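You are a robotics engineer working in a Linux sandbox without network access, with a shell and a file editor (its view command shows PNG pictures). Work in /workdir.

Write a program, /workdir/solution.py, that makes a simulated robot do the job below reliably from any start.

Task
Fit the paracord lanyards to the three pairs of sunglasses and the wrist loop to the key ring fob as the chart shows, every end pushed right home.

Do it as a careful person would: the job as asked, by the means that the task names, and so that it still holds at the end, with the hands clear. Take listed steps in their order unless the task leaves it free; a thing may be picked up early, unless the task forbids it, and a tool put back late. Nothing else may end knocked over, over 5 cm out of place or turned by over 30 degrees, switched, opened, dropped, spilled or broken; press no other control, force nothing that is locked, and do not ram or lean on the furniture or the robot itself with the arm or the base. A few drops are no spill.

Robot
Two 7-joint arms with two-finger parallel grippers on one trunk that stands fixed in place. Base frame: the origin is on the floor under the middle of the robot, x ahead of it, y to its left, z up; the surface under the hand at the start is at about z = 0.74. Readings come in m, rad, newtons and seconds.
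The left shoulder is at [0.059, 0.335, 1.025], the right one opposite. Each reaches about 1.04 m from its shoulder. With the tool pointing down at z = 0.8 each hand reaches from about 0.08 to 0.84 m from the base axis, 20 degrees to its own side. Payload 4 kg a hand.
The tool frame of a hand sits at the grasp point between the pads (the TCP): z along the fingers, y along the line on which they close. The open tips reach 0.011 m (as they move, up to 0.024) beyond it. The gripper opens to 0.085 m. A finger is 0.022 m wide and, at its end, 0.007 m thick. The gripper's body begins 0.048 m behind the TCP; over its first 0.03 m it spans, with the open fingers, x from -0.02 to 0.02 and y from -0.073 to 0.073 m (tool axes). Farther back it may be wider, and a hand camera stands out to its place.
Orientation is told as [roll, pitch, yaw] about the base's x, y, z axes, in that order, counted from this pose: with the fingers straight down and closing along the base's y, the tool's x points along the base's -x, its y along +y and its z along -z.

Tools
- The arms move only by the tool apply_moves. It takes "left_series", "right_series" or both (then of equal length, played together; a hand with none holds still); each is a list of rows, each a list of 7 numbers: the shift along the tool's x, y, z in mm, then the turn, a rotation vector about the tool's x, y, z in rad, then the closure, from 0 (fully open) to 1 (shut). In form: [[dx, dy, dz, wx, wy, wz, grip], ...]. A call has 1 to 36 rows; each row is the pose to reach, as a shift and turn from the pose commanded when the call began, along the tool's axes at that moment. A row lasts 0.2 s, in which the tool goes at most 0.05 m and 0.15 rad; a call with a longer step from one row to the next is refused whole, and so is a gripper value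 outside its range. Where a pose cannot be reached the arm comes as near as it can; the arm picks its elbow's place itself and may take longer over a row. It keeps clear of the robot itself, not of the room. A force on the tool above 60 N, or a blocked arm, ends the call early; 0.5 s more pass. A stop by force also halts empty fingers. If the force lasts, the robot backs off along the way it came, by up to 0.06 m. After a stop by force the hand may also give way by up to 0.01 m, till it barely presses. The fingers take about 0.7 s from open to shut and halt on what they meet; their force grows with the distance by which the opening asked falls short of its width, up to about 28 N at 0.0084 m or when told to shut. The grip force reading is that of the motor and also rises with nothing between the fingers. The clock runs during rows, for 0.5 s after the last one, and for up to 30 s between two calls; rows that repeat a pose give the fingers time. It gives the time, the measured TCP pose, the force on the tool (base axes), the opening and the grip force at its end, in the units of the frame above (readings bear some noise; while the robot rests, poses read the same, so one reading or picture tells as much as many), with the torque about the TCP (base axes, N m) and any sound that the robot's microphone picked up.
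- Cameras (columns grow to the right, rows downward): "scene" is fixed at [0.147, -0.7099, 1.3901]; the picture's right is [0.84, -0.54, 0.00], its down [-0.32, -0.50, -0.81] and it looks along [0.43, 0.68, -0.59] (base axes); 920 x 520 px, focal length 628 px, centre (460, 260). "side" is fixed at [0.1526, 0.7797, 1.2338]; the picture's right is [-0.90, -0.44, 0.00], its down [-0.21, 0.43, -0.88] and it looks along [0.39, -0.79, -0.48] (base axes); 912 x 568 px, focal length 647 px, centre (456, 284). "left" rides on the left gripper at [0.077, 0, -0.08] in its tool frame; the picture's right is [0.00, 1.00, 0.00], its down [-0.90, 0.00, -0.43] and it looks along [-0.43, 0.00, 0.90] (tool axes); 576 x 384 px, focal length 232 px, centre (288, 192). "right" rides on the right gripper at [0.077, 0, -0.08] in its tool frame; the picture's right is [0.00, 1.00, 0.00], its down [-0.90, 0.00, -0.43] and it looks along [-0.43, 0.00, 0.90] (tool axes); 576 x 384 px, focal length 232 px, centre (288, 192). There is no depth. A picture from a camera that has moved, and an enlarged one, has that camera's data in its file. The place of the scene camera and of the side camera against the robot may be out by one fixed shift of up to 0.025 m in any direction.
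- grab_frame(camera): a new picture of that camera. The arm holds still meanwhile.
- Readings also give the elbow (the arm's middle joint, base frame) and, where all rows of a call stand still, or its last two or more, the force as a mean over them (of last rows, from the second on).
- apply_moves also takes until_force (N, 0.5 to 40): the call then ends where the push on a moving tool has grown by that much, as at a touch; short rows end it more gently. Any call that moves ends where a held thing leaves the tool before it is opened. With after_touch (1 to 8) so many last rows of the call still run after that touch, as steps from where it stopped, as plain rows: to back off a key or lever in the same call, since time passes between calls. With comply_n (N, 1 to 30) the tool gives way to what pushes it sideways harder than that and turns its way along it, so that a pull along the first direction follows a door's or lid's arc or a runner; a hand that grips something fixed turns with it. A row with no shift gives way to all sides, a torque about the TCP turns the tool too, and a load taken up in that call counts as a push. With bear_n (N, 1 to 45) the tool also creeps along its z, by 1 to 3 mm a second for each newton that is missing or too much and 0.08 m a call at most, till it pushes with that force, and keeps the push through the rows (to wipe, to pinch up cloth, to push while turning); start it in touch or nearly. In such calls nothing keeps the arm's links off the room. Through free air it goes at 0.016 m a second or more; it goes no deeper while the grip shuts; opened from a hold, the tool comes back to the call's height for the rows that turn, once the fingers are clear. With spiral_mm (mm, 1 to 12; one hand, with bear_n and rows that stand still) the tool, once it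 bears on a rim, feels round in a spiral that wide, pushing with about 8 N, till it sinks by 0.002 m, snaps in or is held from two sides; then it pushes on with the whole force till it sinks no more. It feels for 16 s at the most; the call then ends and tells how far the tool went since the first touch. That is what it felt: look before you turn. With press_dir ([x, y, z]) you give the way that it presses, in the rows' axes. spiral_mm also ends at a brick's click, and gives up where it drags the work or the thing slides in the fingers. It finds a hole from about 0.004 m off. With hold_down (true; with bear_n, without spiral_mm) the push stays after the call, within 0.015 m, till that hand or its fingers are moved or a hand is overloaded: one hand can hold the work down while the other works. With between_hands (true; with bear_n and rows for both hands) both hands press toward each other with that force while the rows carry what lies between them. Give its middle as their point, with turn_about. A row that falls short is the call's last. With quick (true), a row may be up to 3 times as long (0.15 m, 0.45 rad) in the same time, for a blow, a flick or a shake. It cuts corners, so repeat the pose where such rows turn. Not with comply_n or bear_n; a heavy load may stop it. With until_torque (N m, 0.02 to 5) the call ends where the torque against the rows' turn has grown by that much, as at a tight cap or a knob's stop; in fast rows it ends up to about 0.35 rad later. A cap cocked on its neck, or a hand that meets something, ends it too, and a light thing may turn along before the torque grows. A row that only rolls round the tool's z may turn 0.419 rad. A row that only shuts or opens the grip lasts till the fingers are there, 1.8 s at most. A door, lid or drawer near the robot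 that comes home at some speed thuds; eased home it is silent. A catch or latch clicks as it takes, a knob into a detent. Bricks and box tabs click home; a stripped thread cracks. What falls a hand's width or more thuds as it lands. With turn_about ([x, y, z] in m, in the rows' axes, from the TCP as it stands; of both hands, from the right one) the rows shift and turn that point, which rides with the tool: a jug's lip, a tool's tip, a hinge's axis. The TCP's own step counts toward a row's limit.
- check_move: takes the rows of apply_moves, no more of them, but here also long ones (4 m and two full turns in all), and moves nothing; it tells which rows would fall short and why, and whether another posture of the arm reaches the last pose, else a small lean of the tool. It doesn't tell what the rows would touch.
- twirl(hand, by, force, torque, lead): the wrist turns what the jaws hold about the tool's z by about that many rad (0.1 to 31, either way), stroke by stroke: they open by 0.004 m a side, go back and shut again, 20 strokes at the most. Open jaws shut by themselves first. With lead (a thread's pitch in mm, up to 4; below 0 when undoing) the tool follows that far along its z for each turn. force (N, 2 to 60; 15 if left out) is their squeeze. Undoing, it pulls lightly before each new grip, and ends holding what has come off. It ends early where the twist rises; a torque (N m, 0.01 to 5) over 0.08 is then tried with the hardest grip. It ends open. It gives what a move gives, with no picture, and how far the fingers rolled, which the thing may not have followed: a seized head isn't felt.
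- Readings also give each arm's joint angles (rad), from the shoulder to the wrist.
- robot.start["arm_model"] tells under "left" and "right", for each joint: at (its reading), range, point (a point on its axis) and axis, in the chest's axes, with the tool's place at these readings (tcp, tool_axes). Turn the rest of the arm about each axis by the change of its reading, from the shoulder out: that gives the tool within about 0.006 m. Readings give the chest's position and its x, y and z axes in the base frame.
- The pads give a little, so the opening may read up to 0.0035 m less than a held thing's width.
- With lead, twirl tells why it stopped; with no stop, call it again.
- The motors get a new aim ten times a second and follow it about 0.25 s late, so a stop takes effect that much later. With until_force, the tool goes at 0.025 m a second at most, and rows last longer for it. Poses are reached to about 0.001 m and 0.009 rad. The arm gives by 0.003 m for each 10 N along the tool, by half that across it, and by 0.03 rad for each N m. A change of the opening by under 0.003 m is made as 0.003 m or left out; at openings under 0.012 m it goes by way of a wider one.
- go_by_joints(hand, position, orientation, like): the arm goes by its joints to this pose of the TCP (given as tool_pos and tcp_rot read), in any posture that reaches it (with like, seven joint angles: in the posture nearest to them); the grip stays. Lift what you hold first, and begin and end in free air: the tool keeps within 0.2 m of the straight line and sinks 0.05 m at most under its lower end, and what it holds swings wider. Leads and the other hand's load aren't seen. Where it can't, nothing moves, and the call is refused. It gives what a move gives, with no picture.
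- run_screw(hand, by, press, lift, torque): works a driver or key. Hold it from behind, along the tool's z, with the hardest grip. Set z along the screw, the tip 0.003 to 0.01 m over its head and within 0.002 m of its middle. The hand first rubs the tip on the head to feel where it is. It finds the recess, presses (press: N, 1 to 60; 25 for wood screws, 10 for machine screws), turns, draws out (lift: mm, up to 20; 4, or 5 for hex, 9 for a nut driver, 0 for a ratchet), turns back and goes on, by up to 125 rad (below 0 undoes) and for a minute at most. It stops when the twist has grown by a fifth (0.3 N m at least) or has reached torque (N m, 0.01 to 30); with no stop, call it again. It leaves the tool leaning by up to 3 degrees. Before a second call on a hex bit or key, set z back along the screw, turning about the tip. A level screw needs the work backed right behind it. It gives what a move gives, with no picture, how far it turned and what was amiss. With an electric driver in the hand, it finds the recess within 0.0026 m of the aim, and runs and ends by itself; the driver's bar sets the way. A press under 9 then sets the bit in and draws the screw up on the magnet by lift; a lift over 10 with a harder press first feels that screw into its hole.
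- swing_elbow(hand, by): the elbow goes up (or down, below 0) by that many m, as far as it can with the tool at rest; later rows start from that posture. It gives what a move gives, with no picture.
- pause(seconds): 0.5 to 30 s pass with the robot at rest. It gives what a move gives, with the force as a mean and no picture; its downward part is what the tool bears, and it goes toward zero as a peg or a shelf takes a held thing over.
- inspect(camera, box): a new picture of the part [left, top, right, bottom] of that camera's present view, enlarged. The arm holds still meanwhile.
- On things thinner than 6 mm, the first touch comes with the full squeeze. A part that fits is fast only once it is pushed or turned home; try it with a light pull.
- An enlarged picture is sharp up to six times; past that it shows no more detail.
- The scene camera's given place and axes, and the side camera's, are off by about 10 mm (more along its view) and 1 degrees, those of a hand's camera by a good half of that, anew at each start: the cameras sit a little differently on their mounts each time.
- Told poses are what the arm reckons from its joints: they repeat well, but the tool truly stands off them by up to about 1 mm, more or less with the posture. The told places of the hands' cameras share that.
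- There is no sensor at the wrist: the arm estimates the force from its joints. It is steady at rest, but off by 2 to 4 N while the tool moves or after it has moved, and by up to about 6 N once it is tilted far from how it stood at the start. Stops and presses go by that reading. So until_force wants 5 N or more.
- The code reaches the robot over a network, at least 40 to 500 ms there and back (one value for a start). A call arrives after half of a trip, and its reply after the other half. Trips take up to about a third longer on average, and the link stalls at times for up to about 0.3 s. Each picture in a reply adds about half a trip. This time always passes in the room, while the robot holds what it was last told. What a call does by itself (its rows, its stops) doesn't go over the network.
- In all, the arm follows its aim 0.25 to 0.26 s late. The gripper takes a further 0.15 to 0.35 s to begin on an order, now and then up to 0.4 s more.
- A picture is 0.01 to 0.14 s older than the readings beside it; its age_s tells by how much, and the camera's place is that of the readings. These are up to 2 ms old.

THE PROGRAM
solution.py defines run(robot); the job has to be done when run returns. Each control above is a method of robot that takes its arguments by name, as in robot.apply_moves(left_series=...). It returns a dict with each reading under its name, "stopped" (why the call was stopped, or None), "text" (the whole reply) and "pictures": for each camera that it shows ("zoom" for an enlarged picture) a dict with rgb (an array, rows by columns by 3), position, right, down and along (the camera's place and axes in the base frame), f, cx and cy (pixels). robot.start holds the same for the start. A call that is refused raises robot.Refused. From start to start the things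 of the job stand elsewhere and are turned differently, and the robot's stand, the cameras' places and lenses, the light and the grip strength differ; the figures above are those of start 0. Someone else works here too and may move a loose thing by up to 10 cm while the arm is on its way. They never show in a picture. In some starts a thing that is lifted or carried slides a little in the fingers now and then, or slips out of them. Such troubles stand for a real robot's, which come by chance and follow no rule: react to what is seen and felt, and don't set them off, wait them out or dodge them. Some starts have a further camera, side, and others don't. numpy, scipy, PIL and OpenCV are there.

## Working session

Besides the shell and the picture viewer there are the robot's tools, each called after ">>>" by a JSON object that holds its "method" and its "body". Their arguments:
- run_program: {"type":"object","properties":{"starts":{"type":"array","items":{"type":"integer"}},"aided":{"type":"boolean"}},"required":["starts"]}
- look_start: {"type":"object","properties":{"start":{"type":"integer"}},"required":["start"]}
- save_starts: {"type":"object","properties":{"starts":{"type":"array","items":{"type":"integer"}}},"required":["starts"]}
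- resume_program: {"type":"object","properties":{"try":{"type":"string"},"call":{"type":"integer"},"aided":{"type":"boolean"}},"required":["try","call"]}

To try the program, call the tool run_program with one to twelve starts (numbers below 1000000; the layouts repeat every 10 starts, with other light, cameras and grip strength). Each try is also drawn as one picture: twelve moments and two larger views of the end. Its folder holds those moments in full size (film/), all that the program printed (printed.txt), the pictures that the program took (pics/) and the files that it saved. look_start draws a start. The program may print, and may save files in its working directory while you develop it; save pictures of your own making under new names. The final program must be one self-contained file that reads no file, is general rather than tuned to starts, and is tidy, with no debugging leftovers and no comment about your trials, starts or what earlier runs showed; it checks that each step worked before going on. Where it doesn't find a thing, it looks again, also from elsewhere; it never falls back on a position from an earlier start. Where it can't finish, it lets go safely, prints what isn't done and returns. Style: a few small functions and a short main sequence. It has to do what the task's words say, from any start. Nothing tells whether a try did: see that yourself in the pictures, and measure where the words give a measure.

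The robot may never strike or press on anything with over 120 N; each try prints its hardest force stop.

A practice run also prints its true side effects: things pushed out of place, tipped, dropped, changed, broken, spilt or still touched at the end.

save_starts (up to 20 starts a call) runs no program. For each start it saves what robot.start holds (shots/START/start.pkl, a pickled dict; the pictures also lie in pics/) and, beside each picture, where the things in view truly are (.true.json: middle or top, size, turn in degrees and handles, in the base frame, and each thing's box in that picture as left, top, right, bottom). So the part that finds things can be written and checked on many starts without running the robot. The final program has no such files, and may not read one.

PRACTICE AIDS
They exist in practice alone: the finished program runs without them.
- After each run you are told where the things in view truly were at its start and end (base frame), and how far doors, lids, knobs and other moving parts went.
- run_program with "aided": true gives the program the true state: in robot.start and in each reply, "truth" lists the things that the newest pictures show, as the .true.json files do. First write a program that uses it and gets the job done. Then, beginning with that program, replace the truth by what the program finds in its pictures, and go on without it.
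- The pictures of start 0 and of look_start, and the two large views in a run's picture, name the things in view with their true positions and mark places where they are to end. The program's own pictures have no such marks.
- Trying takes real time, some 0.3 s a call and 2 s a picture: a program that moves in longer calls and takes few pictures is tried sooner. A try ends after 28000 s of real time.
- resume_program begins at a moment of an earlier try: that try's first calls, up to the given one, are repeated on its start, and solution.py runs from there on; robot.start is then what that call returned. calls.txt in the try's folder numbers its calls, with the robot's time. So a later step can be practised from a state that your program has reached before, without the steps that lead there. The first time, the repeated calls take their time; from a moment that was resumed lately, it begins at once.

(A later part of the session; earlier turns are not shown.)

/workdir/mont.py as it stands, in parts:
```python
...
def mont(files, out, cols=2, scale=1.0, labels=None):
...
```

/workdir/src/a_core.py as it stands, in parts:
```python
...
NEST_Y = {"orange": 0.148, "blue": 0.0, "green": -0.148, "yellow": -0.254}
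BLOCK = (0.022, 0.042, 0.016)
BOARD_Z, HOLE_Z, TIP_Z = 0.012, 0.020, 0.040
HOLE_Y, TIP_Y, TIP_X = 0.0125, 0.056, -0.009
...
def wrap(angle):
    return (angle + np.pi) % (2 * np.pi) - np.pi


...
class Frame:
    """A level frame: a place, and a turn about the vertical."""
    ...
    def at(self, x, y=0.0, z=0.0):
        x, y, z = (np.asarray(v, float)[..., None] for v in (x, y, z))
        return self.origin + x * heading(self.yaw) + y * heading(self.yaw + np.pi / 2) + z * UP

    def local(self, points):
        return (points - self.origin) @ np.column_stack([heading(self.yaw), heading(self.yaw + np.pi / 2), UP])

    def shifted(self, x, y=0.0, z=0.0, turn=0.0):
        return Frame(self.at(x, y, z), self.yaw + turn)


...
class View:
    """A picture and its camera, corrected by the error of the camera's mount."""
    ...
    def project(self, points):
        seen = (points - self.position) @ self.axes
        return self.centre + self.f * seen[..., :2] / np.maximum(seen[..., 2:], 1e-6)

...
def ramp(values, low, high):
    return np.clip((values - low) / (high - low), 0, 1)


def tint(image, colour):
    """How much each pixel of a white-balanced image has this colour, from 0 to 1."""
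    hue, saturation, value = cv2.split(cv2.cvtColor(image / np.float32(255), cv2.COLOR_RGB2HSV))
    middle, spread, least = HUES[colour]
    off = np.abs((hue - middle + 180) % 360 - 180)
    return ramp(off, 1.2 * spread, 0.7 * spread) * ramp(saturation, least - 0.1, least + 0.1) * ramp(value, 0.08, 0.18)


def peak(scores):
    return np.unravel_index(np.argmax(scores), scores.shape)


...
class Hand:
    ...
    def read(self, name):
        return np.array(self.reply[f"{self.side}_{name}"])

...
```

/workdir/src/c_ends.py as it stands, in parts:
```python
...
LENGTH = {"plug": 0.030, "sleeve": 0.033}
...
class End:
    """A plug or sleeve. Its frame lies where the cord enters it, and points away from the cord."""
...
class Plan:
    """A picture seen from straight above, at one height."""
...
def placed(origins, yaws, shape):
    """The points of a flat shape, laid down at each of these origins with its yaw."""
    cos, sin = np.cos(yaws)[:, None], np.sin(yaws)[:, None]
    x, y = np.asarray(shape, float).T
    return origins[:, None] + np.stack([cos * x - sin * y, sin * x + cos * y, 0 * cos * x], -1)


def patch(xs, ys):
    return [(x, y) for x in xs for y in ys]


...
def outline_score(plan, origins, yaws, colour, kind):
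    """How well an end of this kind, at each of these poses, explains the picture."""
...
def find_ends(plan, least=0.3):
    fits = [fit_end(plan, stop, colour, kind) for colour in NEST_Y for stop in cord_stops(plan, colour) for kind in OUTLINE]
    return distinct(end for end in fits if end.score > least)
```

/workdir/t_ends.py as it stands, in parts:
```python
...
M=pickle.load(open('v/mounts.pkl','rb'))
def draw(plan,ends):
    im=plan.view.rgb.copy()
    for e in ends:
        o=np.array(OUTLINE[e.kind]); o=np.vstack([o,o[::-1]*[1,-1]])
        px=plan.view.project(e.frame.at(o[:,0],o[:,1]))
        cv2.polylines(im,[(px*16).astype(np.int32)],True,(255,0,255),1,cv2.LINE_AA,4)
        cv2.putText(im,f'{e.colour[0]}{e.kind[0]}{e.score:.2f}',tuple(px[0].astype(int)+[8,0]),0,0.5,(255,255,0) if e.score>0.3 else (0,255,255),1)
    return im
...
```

```bash
cd /workdir && cat src/b_cal.py && cat src/c_ends.py && cat t_ends.py && cat mont.py && cat geo.py
```

```text
# ---------------------------------------------------------------- calibration

def features(view, frame):
    """Upright SIFT features of the view's top-down picture: their pixels, rough places and descriptions."""
    pitch, half = 0.0007, 0.2
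    colours, shown = view.sample(grid(frame, (-half, half), (-half, half), pitch))
    grey = cv2.createCLAHE(2.0, (6, 6)).apply(cv2.cvtColor(colours, cv2.COLOR_RGB2GRAY).astype(np.uint8))
    sift = cv2.SIFT_create(1500, contrastThreshold=0.015, enable_precise_upscale=True)
    found = sift.detect(grey, cv2.erode(shown.astype(np.uint8), np.ones((15, 15), np.uint8)))
    upright = {key.pt: cv2.KeyPoint(*key.pt, key.size, 0, key.response, key.octave) for key in found}
    keys, descriptions = sift.compute(grey, list(upright.values()))
    if len(keys) < 10:
        raise Trouble("the camera shows too little to calibrate it")
    spots = np.array([key.pt for key in keys]) * pitch - half
    places = frame.at(spots[:, 1], spots[:, 0])
    return view.project(places), places, descriptions


def matches(one, other):
    """The pixels of the features that two views share."""
    near = np.linalg.norm(one[1][:, None] - other[1][None], axis=2) < 0.04
    pairs = cv2.BFMatcher().knnMatch(one[2], other[2], k=2, mask=near.astype(np.uint8))
    good = [pair[0] for pair in pairs if len(pair) == 2 and pair[0].distance < 0.7 * pair[1].distance]
    return one[0][[m.queryIdx for m in good]], other[0][[m.trainIdx for m in good]]


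def solve_mount(pictures, frame):
    """The error of the camera's mount that makes the rays to shared features meet."""
    found = [features(View(picture, np.zeros(6)), frame) for picture in pictures]
    shared = [(i, j, *matches(found[i], found[j])) for i in range(len(found)) for j in range(i)]

    def misses(mount):
        views, gaps = [View(picture, mount) for picture in pictures], []
        for i, j, pixels_i, pixels_j in shared:
            rays_i, rays_j = views[i].rays(pixels_i), views[j].rays(pixels_j)
            base = views[j].position - views[i].position
            spread = np.hypot(*(np.linalg.norm(np.cross(rays, base), axis=1) for rays in (rays_i, rays_j)))
            gaps.append(views[i].f * np.cross(rays_i, rays_j) @ base / spread)
        return np.concatenate(gaps)

    mount = np.zeros(6)
    for scale in (3.0, 1.0, 0.3):
        fit = least_squares(misses, mount, loss="cauchy", f_scale=scale, x_scale=0.01)
        mount = fit.x
    return mount, np.count_nonzero(np.abs(fit.fun) < 0.5), len(fit.fun)


# ---------------------------------------------------------------- finding the cords' ends

RADIUS = 0.006
# The outline of an end, from where the cord enters it: distance along it, and radius.
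OUTLINE = {"plug": [(0, 0.004), (0.0047, 0.006), (0.0212, 0.006), (0.0214, 0.0028), (0.028, 0.0028), (0.030, 0.0018)],
           "sleeve": [(0, 0.004), (0.007, 0.006), (0.033, 0.006)]}
LENGTH = {"plug": 0.030, "sleeve": 0.033}


@dataclass
class End:
    """A plug or sleeve. Its frame lies where the cord enters it, and points away from the cord."""
    frame: Frame
    colour: str
    kind: str
    score: float


class Plan:
    """A picture seen from straight above, at one height."""
    PITCH = 0.0005

    def __init__(self, view, cast, z):
        height, width = view.rgb.shape[:2]
        lowest = min(height, view.centre[1] + 0.13 * view.f)
        corners = view.on_level([(0, 0), (width, 0), (0, lowest), (width, lowest)], z)
        self.view, self.corner, far = view, corners.min(0), corners.max(0)
        self.points = grid(Frame(self.corner, 0.0), (0, far[0] - self.corner[0]), (0, far[1] - self.corner[1]), self.PITCH)
        colours, self.shown = view.sample(self.points)
        self.image = cv2.GaussianBlur(colours / cast, (0, 0), 0.6)
        self.log = np.log(self.image + 12)
        brightest, dullest = self.image.max(2), self.image.min(2)
        pale = ramp(dullest / (brightest + 1), 0.55, 0.7)
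        level = np.percentile(brightest[self.shown & (pale > 0.5)], 65) if (pale[self.shown] > 0.5).any() else 160
        self.body = {"plug": pale * ramp(brightest / level, 0.35, 0.55), "sleeve": ramp(brightest / level, 0.42, 0.28)}
        self.cords = {colour: cv2.morphologyEx(tint(self.image, colour), cv2.MORPH_TOPHAT, np.ones((29, 29))) * self.shown
                      for colour in NEST_Y}

    def read(self, layer, points):
        """The layer's values at these points of the base frame; zero outside."""
        cells = ((points - self.corner)[..., 1::-1] / self.PITCH).astype(np.float32)
        flat = cells.reshape(-1, cells.shape[-2], 2)
        values = np.concatenate([cv2.remap(layer.astype(np.float32, copy=False), flat[k:k + 30000], None, cv2.INTER_LINEAR)
                                 for k in range(0, len(flat), 30000)])
        return values.reshape(cells.shape[:-1] + layer.shape[2:])


def placed(origins, yaws, shape):
    """The points of a flat shape, laid down at each of these origins with its yaw."""
    cos, sin = np.cos(yaws)[:, None], np.sin(yaws)[:, None]
    x, y = np.asarray(shape, float).T
    return origins[:, None] + np.stack([cos * x - sin * y, sin * x + cos * y, 0 * cos * x], -1)


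def patch(xs, ys):
    return [(x, y) for x in xs for y in ys]


def cord_stops(plan, colour):
    """Frames where a cord of this colour stops short."""
    cord = plan.cords[colour]
    solid = (cord > 0.5).astype(np.uint8)
    rim = plan.points[(solid > cv2.erode(solid, np.ones((2, 2), np.uint8)))][::2]
    if not len(rim):
        return []
    yaws = np.tile(np.radians(np.arange(0, 360, 15)), len(rim))
    origins = np.repeat(rim, 24, 0)
    behind = plan.read(cord, placed(origins, yaws, patch(-0.001 * np.arange(1, 10, 2), [-0.001, 0.001]))).mean(1)
    ahead = plan.read(cord, placed(origins, yaws, patch([0.002, 0.005, 0.009], [-0.003, 0, 0.003]))).mean(1)
    scores, stops = behind - 2.5 * ahead, []
    while scores.max() > 0.55 and len(stops) < 25:
        best = scores.argmax()
        stops.append(Frame(origins[best], yaws[best]))
        same = (np.linalg.norm(origins - origins[best], axis=1) < 0.007) & (np.abs(wrap(yaws - yaws[best])) < 1.0)
        scores[same] = 0
    return stops


def outline_score(plan, origins, yaws, colour, kind):
    """How well an end of this kind, at each of these poses, explains the picture."""
    sight = Frame(origins.mean(0), yaws.mean()).local(plan.view.position)
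    slant, widen = abs(sight[0] / sight[2]), np.hypot(1, sight[1] / sight[2])
    along = np.linspace(0.002, LENGTH[kind] - 0.002, 14)
    along = along[np.abs(along - 0.0213) > 0.001 + RADIUS * slant] if kind == "plug" else along
    radius = np.interp(along, *zip(*OUTLINE[kind])) * widen
    front = LENGTH[kind] + OUTLINE[kind][-1][1] * slant
    rim = np.vstack([np.c_[along, radius], np.c_[along, -radius], [(front, -0.001), (front, 0.001)]])
    outward = 0.0008 * np.array([(0, 1)] * len(along) + [(0, -1)] * len(along) + [(1, 0)] * 2)
    step = plan.read(plan.log, placed(origins, yaws, rim - outward)) - plan.read(plan.log, placed(origins, yaws, rim + outward))
    edge = np.tanh(np.maximum(step.max(2), -0.5 * step.min(2)) / 0.2 if kind == "plug" else -step.min(2) / 0.7)
    inside = placed(origins, yaws, patch(np.linspace(0.002, LENGTH[kind] - 0.011, 6), [-0.0025, 0, 0.0025]))
    hidden = 0.002 * slant if sight[0] > 0 else 0.0
    cord = placed(origins, yaws, patch(-0.001 * np.array([1, 2, 4]) - hidden, [-0.0012, 0.0012]))
    whole = plan.read(plan.shown, placed(origins, yaws, rim)).min(1)
    return edge.mean(1) * plan.read(plan.body[kind], inside).mean(1) ** 2 * plan.read(plan.cords[colour], cord).mean(1) * whole


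def fit_end(plan, frame, colour, kind):
    for shift, turn in ((0.001, 0.1), (0.0005, 0.04), (0.00025, 0.015)):
        x, y, spin = (v.ravel() for v in np.meshgrid(*[shift * np.arange(-2, 3)] * 2, turn * np.arange(-5, 6)))
        origins, yaws = frame.at(x, y), frame.yaw + spin
        scores = outline_score(plan, origins, yaws, colour, kind)
        frame = Frame(origins[scores.argmax()], yaws[scores.argmax()])
        if scores.max() < 0.1:
            break
    return End(frame, colour, kind, scores.max())


def distinct(ends):
    kept = []
    for end in sorted(ends, key=lambda end: -end.score):
        if all(np.linalg.norm(end.frame.at(0.012) - other.frame.at(0.012)) > 0.009 for other in kept):
            kept.append(end)
    return kept


def find_ends(plan, least=0.3):
    fits = [fit_end(plan, stop, colour, kind) for colour in NEST_Y for stop in cord_stops(plan, colour) for kind in OUTLINE]
    return distinct(end for end in fits if end.score > least)
import sys,pickle,time
exec(open('src/a_core.py').read()+open('src/c_ends.py').read())
from mont import mont
np.set_printoptions(precision=1, suppress=True, linewidth=150)
M=pickle.load(open('v/mounts.pkl','rb'))
def draw(plan,ends):
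    im=plan.view.rgb.copy()
    for e in ends:
        o=np.array(OUTLINE[e.kind]); o=np.vstack([o,o[::-1]*[1,-1]])
        px=plan.view.project(e.frame.at(o[:,0],o[:,1]))
        cv2.polylines(im,[(px*16).astype(np.int32)],True,(255,0,255),1,cv2.LINE_AA,4)
        cv2.putText(im,f'{e.colour[0]}{e.kind[0]}{e.score:.2f}',tuple(px[0].astype(int)+[8,0]),0,0.5,(255,255,0) if e.score>0.3 else (0,255,255),1)
    return im
if __name__=='__main__':
  ims=[];lab=[];T=0;n=0;errs={'survey':[],'close':[]}
  for (s,c),m in M.items():
    D=pickle.load(open(f'runs/009_start{s}/data.pkl','rb')); d=D[c]
    tr=[t for t in D['truth'] if 'size' in t]
    out=[]
    for key in('survey','close'):
      for k,p in enumerate(d[key]):
        t=time.time()
        plan=Plan(View(p,m),d['cast'],0.746); ends=find_ends(plan,0.15)
        T+=time.time()-t;n+=1
        ims.append(draw(plan,ends)); lab.append(f'{s}{c}{key}{k}')
        used=set()
        for t in tr:
            P=np.array(t['centre']); 
            if plan.read(plan.shown,(P+0.02*np.array([[1,1,0],[1,-1,0],[-1,1,0],[-1,-1,0]]))[None]).min()<1: continue
            best=[(np.linalg.norm(e.frame.at(LENGTH[e.kind]/2)-P),i) for i,e in enumerate(ends) if t['name']==f'{e.colour} cord {e.kind}']
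            if not best or min(best)[0]>0.006: out.append(f'MISS {key}{k} {t["name"]} {P*1000}'); continue
            e=ends[min(best)[1]]; 
            errs[key].append([*(e.frame.local(P)[:2]-[LENGTH[e.kind]/2,0])*1000,np.degrees(wrap(e.frame.yaw-np.radians(t['yaw']+90+180*0))+np.pi/2)%180-90,e.score,e.kind=='plug'])
            if e.score<0.4: out.append(f'low {key}{k} {t["name"]} {e.score:.2f}')
    print(s,c,out)
  print(T/n)
  for k,e in errs.items():
    e=np.array(e)
    for pl in(0,1): q=e[e[:,4]==pl]; print(k,pl,len(q),q.mean(0),q.std(0),abs(q).max(0))
  pickle.dump((ims,lab),open('v/ims.pkl','wb'))
import sys, numpy as np
from PIL import Image, ImageDraw
def mont(files, out, cols=2, scale=1.0, labels=None):
    ims=[Image.open(f).convert('RGB') if isinstance(f,str) else Image.fromarray(f) for f in files]
    ims=[i.resize((int(i.width*scale),int(i.height*scale)),Image.LANCZOS) if scale!=1 else i for i in ims]
    w=max(i.width for i in ims); h=max(i.height for i in ims)
    W=Image.new('RGB',(w*cols,h*((len(ims)+cols-1)//cols)))
    for k,i in enumerate(ims):
        W.paste(i,((k%cols)*w,(k//cols)*h))
        lab = labels[k] if labels else (files[k].split('/')[-1] if isinstance(files[k],str) else '')
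        ImageDraw.Draw(W).text(((k%cols)*w+3,(k//cols)*h+3),lab,fill=(255,0,255))
    W.save(out)
if __name__=='__main__':
    mont(sys.argv[4:],sys.argv[1],int(sys.argv[2]),float(sys.argv[3]))
import pickle, numpy as np, cv2
from scipy.spatial.transform import Rotation as Rot
np.set_printoptions(precision=4, suppress=True, linewidth=150)
def cam(p,x):
    R=np.column_stack([p['right'],p['down'],p['along']])
    return p['position']+R@x[:3], R@Rot.from_rotvec(x[3:6]).as_matrix()
def ray(p,uv,x):
    c,R=cam(p,x); d=R@np.array([(uv[0]+.5-p['cx'])/p['f'],(uv[1]+.5-p['cy'])/p['f'],1]); return c,d/np.linalg.norm(d)
def tri(obs,x):
    A=np.zeros((3,3));b=np.zeros(3);rs=[ray(p,uv,x) for p,uv in obs]
    for c,d in rs:
        M=np.eye(3)-np.outer(d,d);A+=M;b+=M@c
    P=np.linalg.solve(A,b)
    return P,np.array([np.linalg.norm(np.cross(P-c,d)) for c,d in rs])
def onz(p,uv,z,x):
    c,d=ray(p,uv,x); return c+d*(z-c[2])/d[2]
def proj(p,P,x):
    c,R=cam(p,x); q=(np.asarray(P)-c)@R
    return np.stack([q[...,0]/q[...,2]*p['f']+p['cx']-.5,q[...,1]/q[...,2]*p['f']+p['cy']-.5],-1)
ld=lambda f: pickle.load(open(f,'rb'))
def ortho(p,x,z,box,res):
    xs=np.arange(box[1],box[0],-res); ys=np.arange(box[3],box[2],-res)
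    G=np.stack(np.broadcast_arrays(xs[:,None],ys[None,:],z),-1)
    uv=proj(p,G,x).astype(np.float32)
    return cv2.remap(p['rgb'],uv[...,0],uv[...,1],cv2.INTER_CUBIC)
```

View /workdir/start0/pics/000_scene.png

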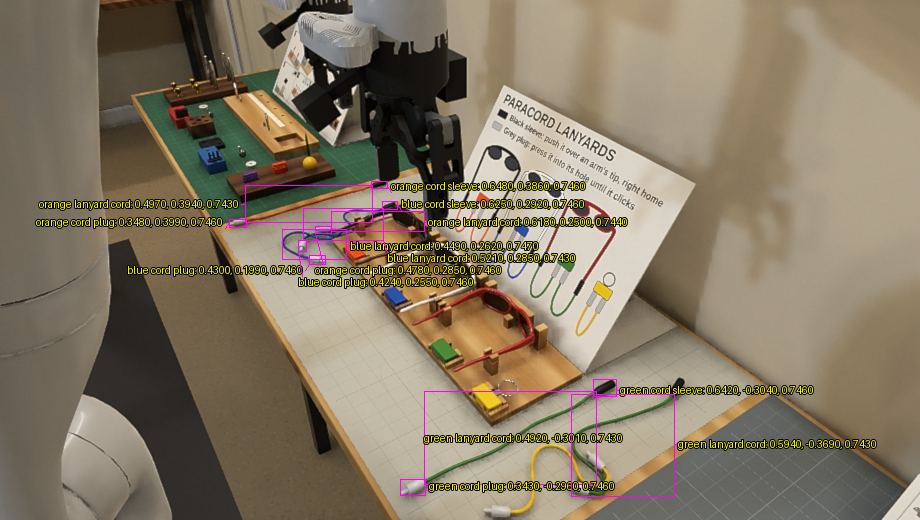

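```bash
cd /workdir && cat solution.py | sed -n '/^def run/,$p' | head -80; python3 -c "
import pickle
from mont import mont
ims,lab=pickle.load(open('v/ims.pkl','rb'))
print(len(ims),ims[0].shape,lab)
sel=[i for i,l in enumerate(lab) if 'survey' in l]
mont([ims[i] for i in sel[:8]],'v/m.png',cols=2,scale=0.9,labels=[lab[i] for i in sel[:8]])
"
```

```text
def run(robot):
    D = {}
    hands = [Hand(robot, 'left'), Hand(robot, 'right')]
    D['truth'] = robot.start.get('truth')
    for h in hands:
        h.move([0.45, 0.36 * h.out, 1.05], 0.0)
    for h in hands:
        d = D[h.side] = {'cast': h.cast, 'cal': [], 'survey': [], 'close': [], 'unit': []}
        o = h.out
        h.move([0.55, 0.12 * o, 1.05], 0.0)
        v = h.look(); d['top'] = v.picture
        rack = spot_rack(v, h.cast); d['rack'] = (rack.origin, rack.yaw)
        end = 0.22 if o > 0 else -0.286
        C = rack.shifted(0.04, end - 0.05 * o)
        for dx, dy, hh, turn, roll in [(0, 0, 0.24, 0, 0), (-0.06, -0.07, 0.21, 0, 0), (-0.02, 0.07, 0.27, 0, 0), (0, 0, 0.23, 0, -0.4), (0, 0, 0.23, 0, 0.4), (0, 0, 0.24, 1.57, 0), (0, 0, 0.24, 3.14, 0)]:
            ok = h.hover(C.shifted(dx, dy * o, 0, turn * o), hh, 0.05, roll * o)
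            if not ok: print('short', h.side, dx, dy, turn, roll)
            d['cal'].append(h.look().picture)
        for x, y in [(0.10, end + 0.10 * o), (-0.08, end + 0.10 * o), (-0.08, end - 0.16 * o)]:
            F = rack.shifted(x, y)
            if not h.hover(F, 0.28, 0.05): print('short survey', h.side, x, y)
            d['survey'].append(h.look(F.origin, 2).picture)
        ends = [t for t in D['truth']['things' if isinstance(D['truth'], dict) else slice(None)] if 'size' in t and t['centre'][1] * o > 0 and t['centre'][0] < 0.7]
        for t in ends[:3]:
            F = Frame(np.array(t['centre']), 0.0)
            h.hover(F, 0.17, 0.02)
            d['close'].append(h.look(F.origin, 3).picture)
        for c, y in ([('orange', 0.056), ('orange', -0.056), ('blue', 0.056), ('blue', 0)] if o > 0 else [('green', 0.056), ('green', 0), ('yellow', 0)]):
            F = rack.shifted(0.03 if c == 'yellow' else 0.0, NEST_Y[c] + y, 0.02)
            if not h.hover(F, 0.16, 0.03): print('short unit', c, y)
            d['unit'].append(h.look(F.origin, 2.5).picture)
        h.move([0.45, 0.36 * h.out, 1.05], 0.0)
    pickle.dump(D, open('data.pkl', 'wb'))
87 (384, 576, 3) ['0leftsurvey0', '0leftsurvey1', '0leftsurvey2', '0leftclose0', '0leftclose1', '0leftclose2', '1leftsurvey0', '1leftsurvey1', '1leftsurvey2', '1leftclose0', '1leftclose1', '1leftclose2', '1rightsurvey0', '1rightsurvey1', '1rightsurvey2', '2leftsurvey0', '2leftsurvey1', '2leftsurvey2', '2leftclose0', '2leftclose1', '2leftclose2', '2rightsurvey0', '2rightsurvey1', '2rightsurvey2', '2rightclose0', '4leftsurvey0', '4leftsurvey1', '4leftsurvey2', '4leftclose0', '4leftclose1', '4leftclose2', '5leftsurvey0', '5leftsurvey1', '5leftsurvey2', '5leftclose0', '5leftclose1', '5leftclose2', '5rightsurvey0', '5rightsurvey1',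 '5rightsurvey2', '6leftsurvey0', '6leftsurvey1', '6leftsurvey2', '6leftclose0', '6leftclose1', '6leftclose2', '6rightsurvey0', '6rightsurvey1', '6rightsurvey2', '6rightclose0', '7leftsurvey0', '7leftsurvey1', '7leftsurvey2', '7leftclose0', '7leftclose1', '7leftclose2', '7rightsurvey0', '7rightsurvey1', '7rightsurvey2', '7rightclose0', '8leftsurvey0', '8leftsurvey1', '8leftsurvey2', '8leftclose0', '8leftclose1', '8leftclose2', '8rightsurvey0', '8rightsurvey1', '8rightsurvey2', '8rightclose0', '9leftsurvey0', '9leftsurvey1', '9leftsurvey2', '9leftclose0', '9leftclose1', '9leftclose2', '9rightsurvey0', '9rightsurvey1', '9rightsurvey2', '9rightclose0', '9rightclose1', '13leftsurvey0', '13leftsurvey1', '13leftsurvey2', '13leftclose0', '13leftclose1', '13leftclose2']
```

View /workdir/v/m.png

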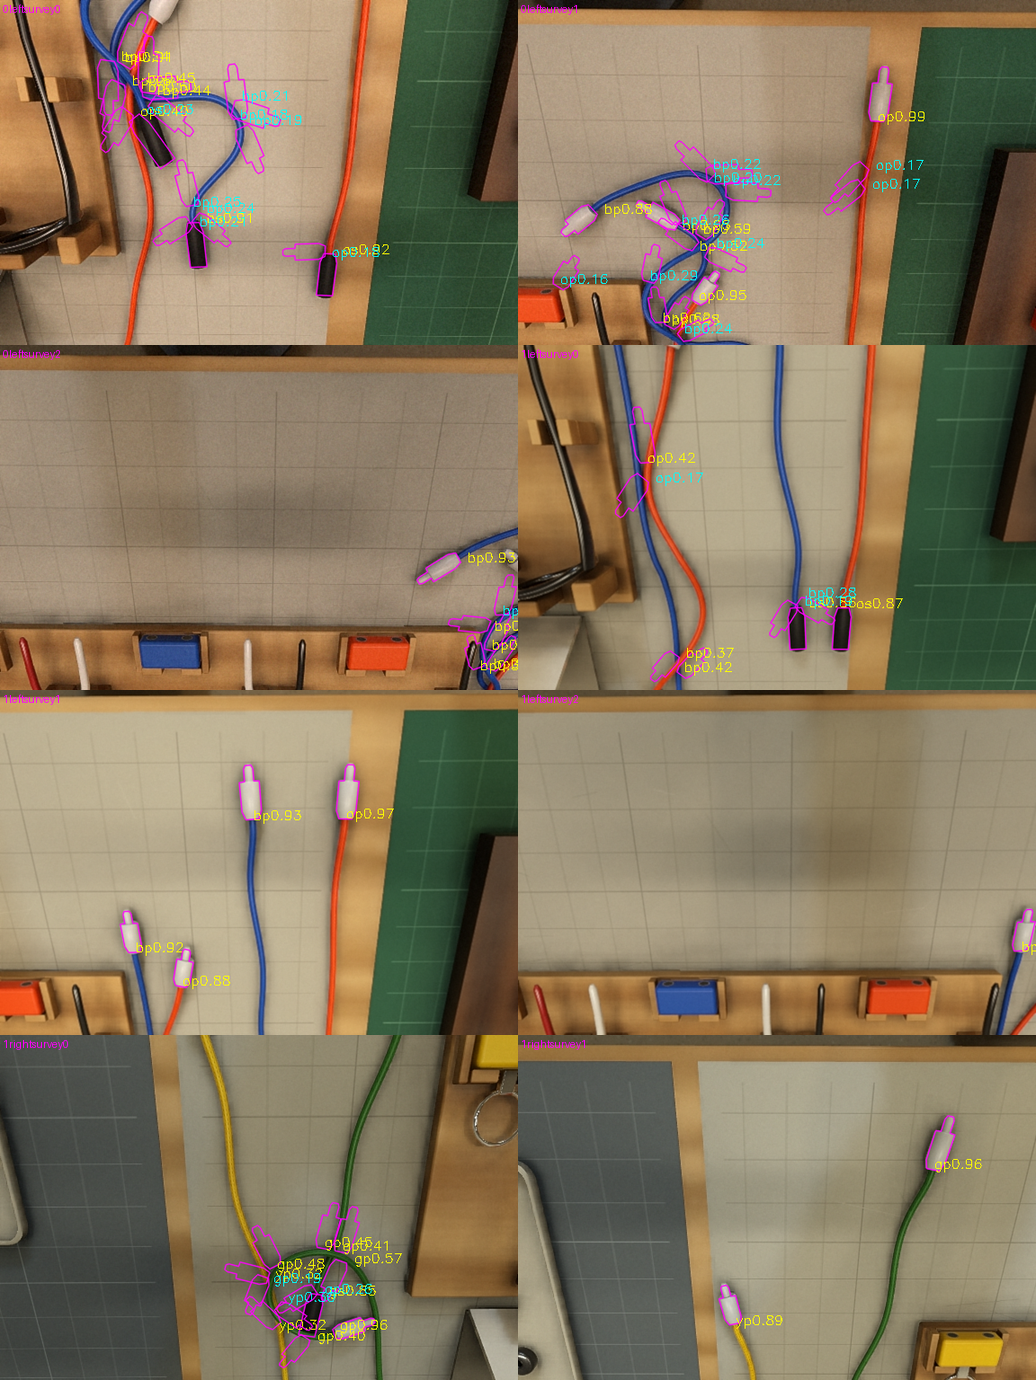

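```bash
cd /workdir && cat > t_ends2.py <<'E'
import sys,pickle,time
exec(open('t_ends.py').read().split("if __name__")[0])
crops=[];lab=[];sc=[]
for (s,c),m in M.items():
    D=pickle.load(open(f'runs/009_start{s}/data.pkl','rb')); d=D[c]
    tr=[t for t in D['truth'] if 'size' in t]
    for key in('survey','close'):
      for k,p in enumerate(d[key]):
        plan=Plan(View(p,m),d['cast'],0.746); ends=find_ends(plan,0.3)
        for e in ends:
            sc.append(e.score)
            bad=False
            for t in tr:
                if t['name']==f'{e.colour} cord {e.kind}' and np.linalg.norm(e.frame.at(LENGTH[e.kind]/2)-t['centre'])<0.006:
                    dy=np.degrees(wrap(e.frame.yaw-np.radians(t['yaw']+90))+np.pi/2)%180-90
                    bad=abs(dy)>5
            if 0.55<e.score<0.82 or bad:
                im=draw(plan,[e]); u,v=plan.view.project(e.frame.at(0.012)).astype(int)
                im=np.pad(im,((70,70),(70,70),(0,0)))
                crops.append(im[v:v+140,u:u+140]); lab.append(f'{s}{c[0]}{key[0]}{k} {e.score:.2f}'+(f' Y{dy:.0f}' if bad else ''))
print(np.histogram(sc,np.arange(0.3,1.05,0.05))[0],len(crops))
mont(crops[:60],'v/m.png',cols=8,scale=1.2,labels=lab)
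E
python3 t_ends2.py
```

```text
[33 19 24  8 16  7  4  3  6  4 11 21 33 54] 34
```

View /workdir/v/m.png

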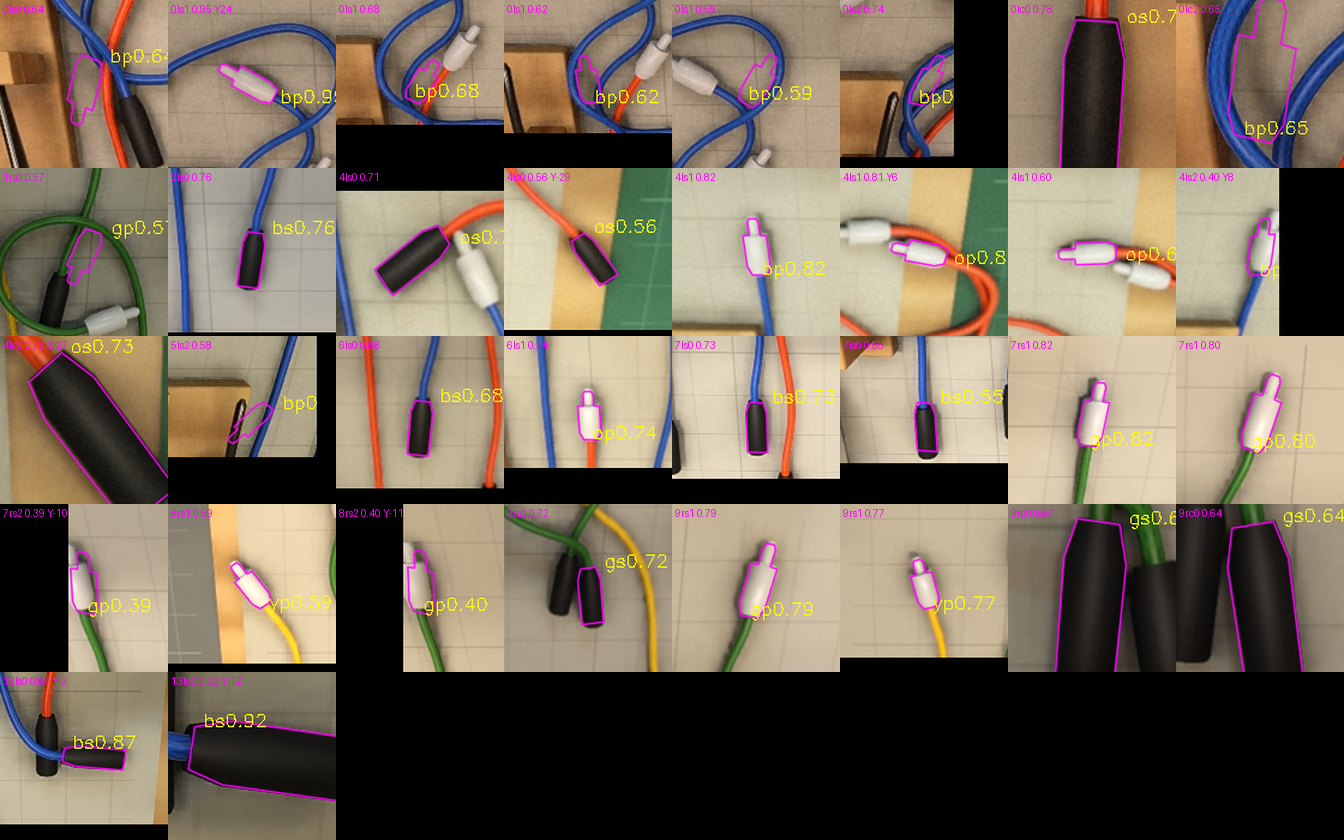

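```bash
cd /workdir && python3 - <<'E'
s=open('src/c_ends.py').read()
s=s.replace('''"sleeve": ramp(brightest / level, 0.42, 0.28)}''','''"sleeve": ramp(brightest / level, 0.48, 0.34)}''')
s=s.replace('''                      for colour in NEST_Y}

    def read''','''                      for colour in NEST_Y}
        self.any_cord = np.max(list(self.cords.values()), 0)

    def read''')
s=s.replace('''    inside = placed(origins, yaws, patch(np.linspace(0.002, LENGTH''','''    if kind == "plug":
        edge *= 1 - 0.7 * plan.read(plan.any_cord, placed(origins, yaws, rim + 1.5 * outward))
    inside = placed(origins, yaws, patch(np.linspace(0.002, LENGTH''')
old=s[s.index('def fit_end'):s.index('def distinct')]
s=s.replace(old,'''def best_pose(score, frame, stages):
    """Search coarse to fine round a frame. A stage gives the span and the number of steps for shift and for turn."""
    for shift, shifts, turn, turns in stages:
        offsets = np.linspace(-shift, shift, shifts)
        x, y, spin = (v.ravel() for v in np.meshgrid(offsets, offsets, np.linspace(-turn, turn, turns)))
        origins, yaws = frame.at(x, y), frame.yaw + spin
        scores = score(origins, yaws)
        frame = Frame(origins[scores.argmax()], yaws[scores.argmax()])
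        if scores.max() < 0.1:
            break
    return frame, scores.max()


def fit_end(plan, frame, colour, kind):
    stages = [(0.002, 5, 0.5, 11), (0.001, 5, 0.2, 11), (0.0005, 5, 0.075, 11)]
    frame, score = best_pose(lambda *poses: outline_score(plan, *poses, colour, kind), frame, stages)
    return End(frame, colour, kind, score)


''')
open('src/c_ends.py','w').write(s)
E
cat > src/d_targets.py <<'E'


# ---------------------------------------------------------------- finding the blocks and the arms' tips

def contrast(plan, layer, inside, outside):
    """A score for poses: how much more the layer holds at the inside points than at the outside ones."""
    def score(origins, yaws):
        return (plan.read(layer, placed(origins, yaws, inside)).mean(1)
                - plan.read(layer, placed(origins, yaws, outside)).mean(1))
    return score


def find_block(plan, colour, yaw):
    """The frame at the top of a block's or the fob's face, from its sides and its far edge, or None."""
    shade = tint(plan.image, colour) * plan.shown
    solid = cv2.blur(shade, (60, 36))

    def rim(margin):
        depth, half = BLOCK[0] + margin, BLOCK[1] / 2 + margin
        return patch(np.linspace(0.003, 0.018, 8), [-half, half]) + patch([depth], np.linspace(-0.017, 0.017, 16))

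    score = contrast(plan, shade, rim(-0.0004) + rim(-0.0012), rim(0.0004) + rim(0.0012))
    guess = Frame(plan.points[peak(solid)], yaw).shifted(-BLOCK[0] / 2)
    frame, best = best_pose(score, guess, [(0.009, 19, 0.7, 29), (0.001, 9, 0.05, 11), (0.0003, 7, 0.015, 7)])
    return frame if solid.max() > 0.6 and best > 0.45 else None


def find_tip(plan, guess):
    """The frame at the tip of a sunglasses' arm, which stands out from the wood below it, or None."""
    arm = 1 - tint(plan.image, "wood")
    along = np.linspace(0.003, 0.020, 10)
    inside = patch(along, [-0.0018, -0.001, 0.001, 0.0018]) + patch([0.0005, 0.001, 0.0015], [-0.0007, 0.0007])
    outside = patch(along, [-0.004, -0.003, 0.003, 0.004]) + patch([-0.0005, -0.001, -0.0015], [-0.0007, 0.0007])
    stages = [(0.012, 25, 0.15, 7), (0.0015, 7, 0.05, 5), (0.0005, 5, 0.02, 5)]
    frame, best = best_pose(contrast(plan, arm, inside, outside), guess, stages)
    return frame if best > 0.4 else None
E
cat > t_targets.py <<'E'
import sys,pickle,time
exec(''.join(open(f'src/{n}.py').read() for n in('a_core','c_ends','d_targets')))
from mont import mont
np.set_printoptions(precision=1, suppress=True, linewidth=150)
M=pickle.load(open('v/mounts.pkl','rb'))
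R={0:(0.477,0.015),1:(0.526,-0.088),2:(0.526,0.01),3:(0.4778,0.0635),4:(0.425,0.066),5:(0.62,-0.03),6:(0.575,0.062),7:(0.62,-0.03),8:(0.625,0.11),9:(0.528,-0.04)}
ims=[];lab=[]
def poly(im,view,pts): cv2.polylines(im,[(view.project(pts)*16).astype(np.int32)],True,(255,0,255),1,cv2.LINE_AA,4)
for (s,c),m in M.items():
    D=pickle.load(open(f'runs/009_start{s}/data.pkl','rb')); d=D[c]
    rack=Frame(np.array([*R[s%10],0.74]),0.0); out=[]
    for p,(col,y) in zip(d['unit'],[('orange', 0.056), ('orange', -0.056), ('blue', 0.056), ('blue', 0)] if c=='left' else [('green', 0.056), ('green', 0), ('yellow', 0)]):
        v=View(p,m); im=v.rgb.copy(); t=time.time()
        b=find_block(Plan(v,d['cast'],0.768),col,0.0)
        if b is not None:
            poly(im,v,b.at([0,0,.022,.022],[-.021,.021,.021,-.021])); out.append(f'B{(rack.local(b.origin)[:2]-[0,NEST_Y[col]])*1000}{np.degrees(b.yaw):.1f}')
        else: out.append('Bnone')
        if y:
            g=rack.shifted(TIP_X,NEST_Y[col]+y,TIP_Z); b=find_tip(Plan(v,d['cast'],0.78),g)
            if b is not None: poly(im,v,b.at([0,0,.022,.022],[-.0025,.0025,.0025,-.0025])); out.append(f'T{g.local(b.origin)[:2]*1000}{np.degrees(b.yaw):.1f}')
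            else: out.append('Tnone')
        ims.append(im);lab.append(f'{s}{col}{y}')
    print(s,c,*out)
pickle.dump((ims,lab),open('v/ims.pkl','wb'))
E
python3 t_targets.py; python3 t_ends2.py; python3 -c "
import pickle
from mont import mont
ims,lab=pickle.load(open('v/ims.pkl','rb'))
sel=list(range(4,11))+[i for i,l in enumerate(lab) if 'yellow' in l][1:6]
mont([ims[i] for i in sel],'v/m2.png',cols=3,scale=0.85,labels=[lab[i] for i in sel])
"
```

```text
0 left B[-1.5  1.2]0.0 T[13.  -1.2]2.6 B[-1.4 -2.1]-0.0 T[14.  -1.2]0.3 B[-2.   0.3]0.0 T[12.7 -0.7]0.3 B[-1.8 -1. ]0.3
1 left B[0.5 3.8]0.3 T[13.2  1.6]0.9 B[0.7 0.1]0.0 T[14.   1.9]-2.3 B[0.2 2.9]0.3 T[14.   1.5]1.4 B[0.3 1.5]0.0
1 right B[-1.2  2.5]0.3 T[2.  1.2]0.3 B[-1.4  1.2]-0.0 B[-0.3  1. ]-0.0
2 left B[-0.3  3.8]0.0 T[14.   3.7]-0.9 B[0.1 0.4]0.0 T[13.7  2.6]-0.0 B[-0.5  3.5]0.0 T[9.  2.7]0.3 B[-0.2  3.1]0.0
2 right B[0.5 3.3]-0.0 T[11.7  2.5]0.9 B[0.2 2.7]0.0 B[0.7 2.7]-0.0
4 left B[ 0.8 -1.7]0.6 T[14.  -3.2]1.1 B[ 0.7 -4.4]0.0 T[12.8 -4.2]2.6 B[ 0.4 -2.7]0.0 T[14.  -3.7]1.1 B[ 0.5 -2.9]-0.3
5 left B[ 5.5 -5.9]0.6 T[13.8 -6.8]-2.9 B[ 5.6 -9.6]-0.0 T[14. -8.]-0.6 B[ 5.5 -6.7]-0.3 T[ 6.5 -8. ]0.0 B[ 5.1 -8. ]0.3
5 right B[ 7.  -7.5]0.0 T[11.5 -7.8]0.0 B[ 6.8 -7.7]0.3 B[ 41.5 -15.7]6.9
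6 left B[1.2 3.6]-0.0 T[14.   1.3]4.0 B[ 1.3 -0.4]0.3 T[13.2  1.9]-1.4 B[1.  3.6]-0.0 T[8.  1.7]0.3 B[1.  1.8]0.0
6 right B[-0.2  1.9]0.0 T[1.8 1. ]0.0 B[-0.4  0.4]0.0 B[30.7  0.8]-1.1
7 left B[ 5.6 -5.5]0.0 T[ 9. -7.]-0.9 B[ 5.4 -9.1]0.0 T[12.7 -7.5]0.0 B[ 5.4 -6.2]0.3 T[ 6.2 -8. ]0.0 B[ 5.3 -7.7]-0.0
7 right B[ 5.8 -6. ]0.0 T[11.2 -7.5]0.9 B[ 5.8 -7.4]0.0 B[35.9 -8.8]-5.2
8 left Bnone T[2.8 2. ]-0.6 B[2.2 1. ]0.0 T[14.   1.8]1.7 B[1.7 3.7]-0.0 T[13.5  2.1]2.0 B[1.9 3. ]0.0
8 right B[1.5 4.3]0.0 T[13.   2.8]0.3 B[1.6 2.6]-0.3 Bnone
9 left B[-3.   4.4]0.3 T[14.   3.1]2.0 B[-2.8  0.8]0.0 T[13.   3.5]-2.0 B[-3.3  4.5]0.3 T[10.   3.1]1.7 B[-3.3  3.5]0.0
9 right B[-3.1  3.6]-0.0 T[0. 2.]0.6 B[-3.3  1.6]-0.0 B[26.1 -7.2]0.6
13 left B[-2.3  1.6]-0.3 T[14.  -0.9]2.3 B[-2.5 -3. ]0.0 T[14.  -0.3]-1.7 B[-3.   0.6]0.0 T[ 4.2 -0.6]-0.0 B[-2.8 -0.8]-0.0
[20 11  6  9  3  3  2  2  3  2 11 24 38 51] 25
```

View /workdir/v/m2.png

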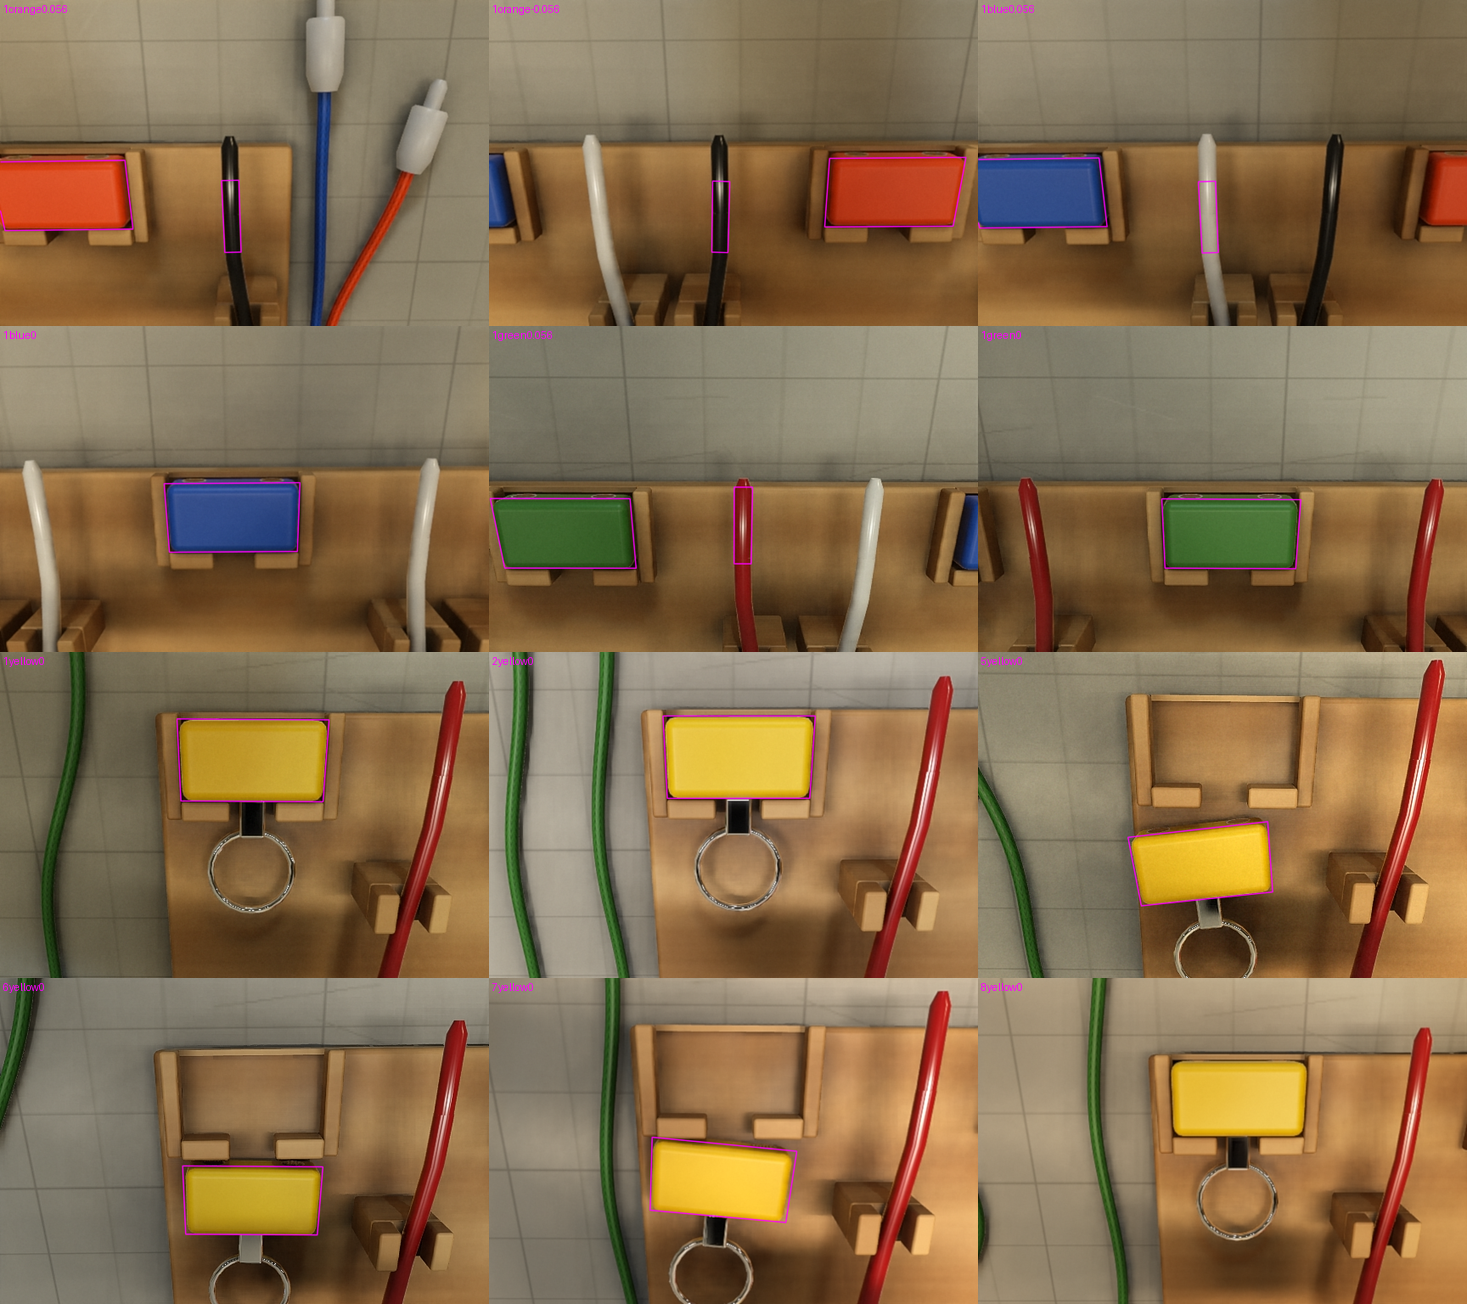

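```bash
cd /workdir && python3 - <<'E'
s=open('src/a_core.py').read()
s=s.replace('''def tint(image, colour):''','''def tint(image, colour, paler=0.0):''').replace("ramp(saturation, least - 0.1, least + 0.1)","ramp(saturation + paler, least - 0.1, least + 0.1)")
open('src/a_core.py','w').write(s)
E
cat > src/d_targets.py <<'E'


# ---------------------------------------------------------------- finding the blocks and the arms' tips

def find_block(plan, colour, yaw):
    """The frame at the top of a block's or the fob's face, from its sides and its far edge, or None."""
    shade = tint(plan.image, colour, paler=0.12) * plan.shown
    solid = cv2.blur(shade, (60, 36))

    def along_rim(origins, yaws, margin):
        depth, half = BLOCK[0] + margin, BLOCK[1] / 2 + margin
        rim = patch(np.linspace(0.003, 0.018, 8), [-half, half]) + patch([depth], np.linspace(-0.017, 0.017, 16))
        return plan.read(shade, placed(origins, yaws, rim)).mean(1)

    def score(*poses):
        return sum(along_rim(*poses, -margin) - along_rim(*poses, margin) for margin in (0.0004, 0.0012)) / 2

    guess = Frame(plan.points[peak(solid)], yaw).shifted(-BLOCK[0] / 2)
    frame, best = best_pose(score, guess, [(0.009, 19, 0.7, 29), (0.001, 9, 0.05, 11), (0.0003, 7, 0.015, 7)])
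    return frame if solid.max() > 0.6 and best > 0.4 else None


def find_tip(plan, guess):
    """The frame at the tip of a sunglasses' arm, where a narrow stripe ends, or None."""
    def stripe(origins, yaws, along, inside):
        colours = [plan.read(plan.log, placed(origins, yaws, patch(along, [y]))) for y in (-0.0034, -inside, inside, 0.0034)]
        steps = [np.linalg.norm(colours[k] - colours[k + 1], axis=2) for k in (0, 2)]
        return np.tanh(np.minimum(*steps) / 0.4).mean(1)

    def score(*poses):
        return (stripe(*poses, np.linspace(0.004, 0.018, 8), 0.0016) + stripe(*poses, [0.0005, 0.0015, 0.0025], 0.0004)) / 2 \
            - stripe(*poses, [-0.0007, -0.0015, -0.003, -0.005], 0.0004) / 2

    frame, best = best_pose(score, guess, [(0.012, 25, 0.15, 7), (0.0015, 7, 0.05, 5), (0.0005, 5, 0.02, 5)])
    return frame if best > 0.4 else None
E
python3 t_targets.py;  python3 -c "
import pickle
from mont import mont
ims,lab=pickle.load(open('v/ims.pkl','rb'))
sel=[i for i,l in enumerate(lab) if '.056' in l]
mont([ims[i][110:270,218:358] for i in sel],'v/m2.png',cols=9,scale=1.1,labels=[lab[i] for i in sel])
"
```

```text
0 left B[-1.5  1.3]0.3 T[-0.7 -1.5]1.4 B[-1.4 -2.1]-0.0 T[ 0. -2.]6.3 B[-1.9  0.3]0.0 T[-1.2  0. ]-4.3 B[-1.7 -0.8]0.0
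1 left B[0.5 3.8]0.3 T[1. 1.]1.4 B[0.7 0. ]0.0 T[1. 1.]2.9 B[0.2 2.9]0.3 T[0.7 1.5]2.3 B[0.3 1.6]0.0
1 right B[-1.2  2.5]0.3 T[-0.3  1.5]-2.0 B[-1.4  1.2]-0.0 B[-0.3  1. ]-0.0
2 left B[-0.1  3.7]0.0 T[0.5 2. ]5.2 B[0.1 0.4]0.0 T[0.7 2. ]4.3 B[-0.5  3.6]0.0 T[-0.2  3. ]1.1 B[-0.2  3. ]0.0
2 right B[0.5 3.3]-0.0 T[1.5 2. ]2.3 B[0.2 2.7]-0.0 B[0.7 2.6]0.3
4 left B[ 0.9 -1.6]0.3 T[ 2.  -4.3]4.0 B[ 0.8 -4.4]0.0 T[ 2.5 -2.5]-3.7 B[ 0.4 -2.5]-0.0 T[ 1.  -2.5]-4.3 B[ 0.7 -3.1]0.0
5 left B[ 5.5 -5.9]0.6 T[ 6.2 -8.5]0.6 B[ 5.6 -9.6]-0.0 T[ 6.3 -9. ]4.3 B[ 5.5 -6.7]-0.3 T[ 5.8 -7.5]-1.1 B[ 5.2 -8. ]0.6
5 right B[ 7.  -7.5]0.0 T[ 7.7 -8.3]1.7 B[ 6.8 -7.6]-0.0 B[ 41.5 -15.6]6.9
6 left B[1.2 3.5]0.0 T[2.  1.2]4.0 B[ 1.3 -0.5]0.3 T[2.  1.2]1.4 B[1.  3.5]0.3 T[1.2 2. ]2.0 B[1.2 1.8]0.0
6 right B[-0.2  1.9]0.0 T[1.  1.2]-2.0 B[-0.4  0.4]0.0 B[30.8  0.9]-1.4
7 left B[ 5.6 -5.5]0.3 T[ 6.2 -7.2]-1.7 B[ 5.4 -8.8]0.0 T[ 6.5 -8.5]1.4 B[ 5.5 -6.4]0.0 T[ 6.  -7.5]-2.0 B[ 5.6 -7.7]0.3
7 right B[ 5.8 -6. ]0.0 T[ 7.2 -7.5]1.4 B[ 5.6 -7.7]0.0 B[36.1 -9.2]-5.4
8 left B[2.  4.3]0.0 T[2.5 2. ]4.0 B[2.2 1. ]0.0 T[3.  1.8]1.7 B[1.9 3.7]-0.0 T[2.5 2. ]3.4 B[1.9 3. ]0.0
8 right B[1.5 4.3]0.0 T[3.  2.2]2.3 B[1.6 2.6]-0.3 B[2.6 3. ]0.0
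9 left B[-3.   4.4]0.3 T[-2.6  2.8]0.6 B[-2.8  0.8]0.0 T[-2.2  3. ]2.9 B[-3.2  4.3]0.6 T[-2.5  2.7]4.9 B[-3.1  2.7]-0.0
9 right B[-3.1  3.6]-0.0 T[-2.2  2. ]0.6 B[-3.3  1.6]-0.0 B[26.2 -7.2]0.3
13 left B[-2.3  1.6]-0.3 T[-1.5 -0.8]-1.1 B[-2.4 -2.9]-0.6 T[-1.5 -1. ]2.9 B[-3.   0.6]0.0 T[-2.  -0.3]1.4 B[-2.8 -0.8]-0.0
```

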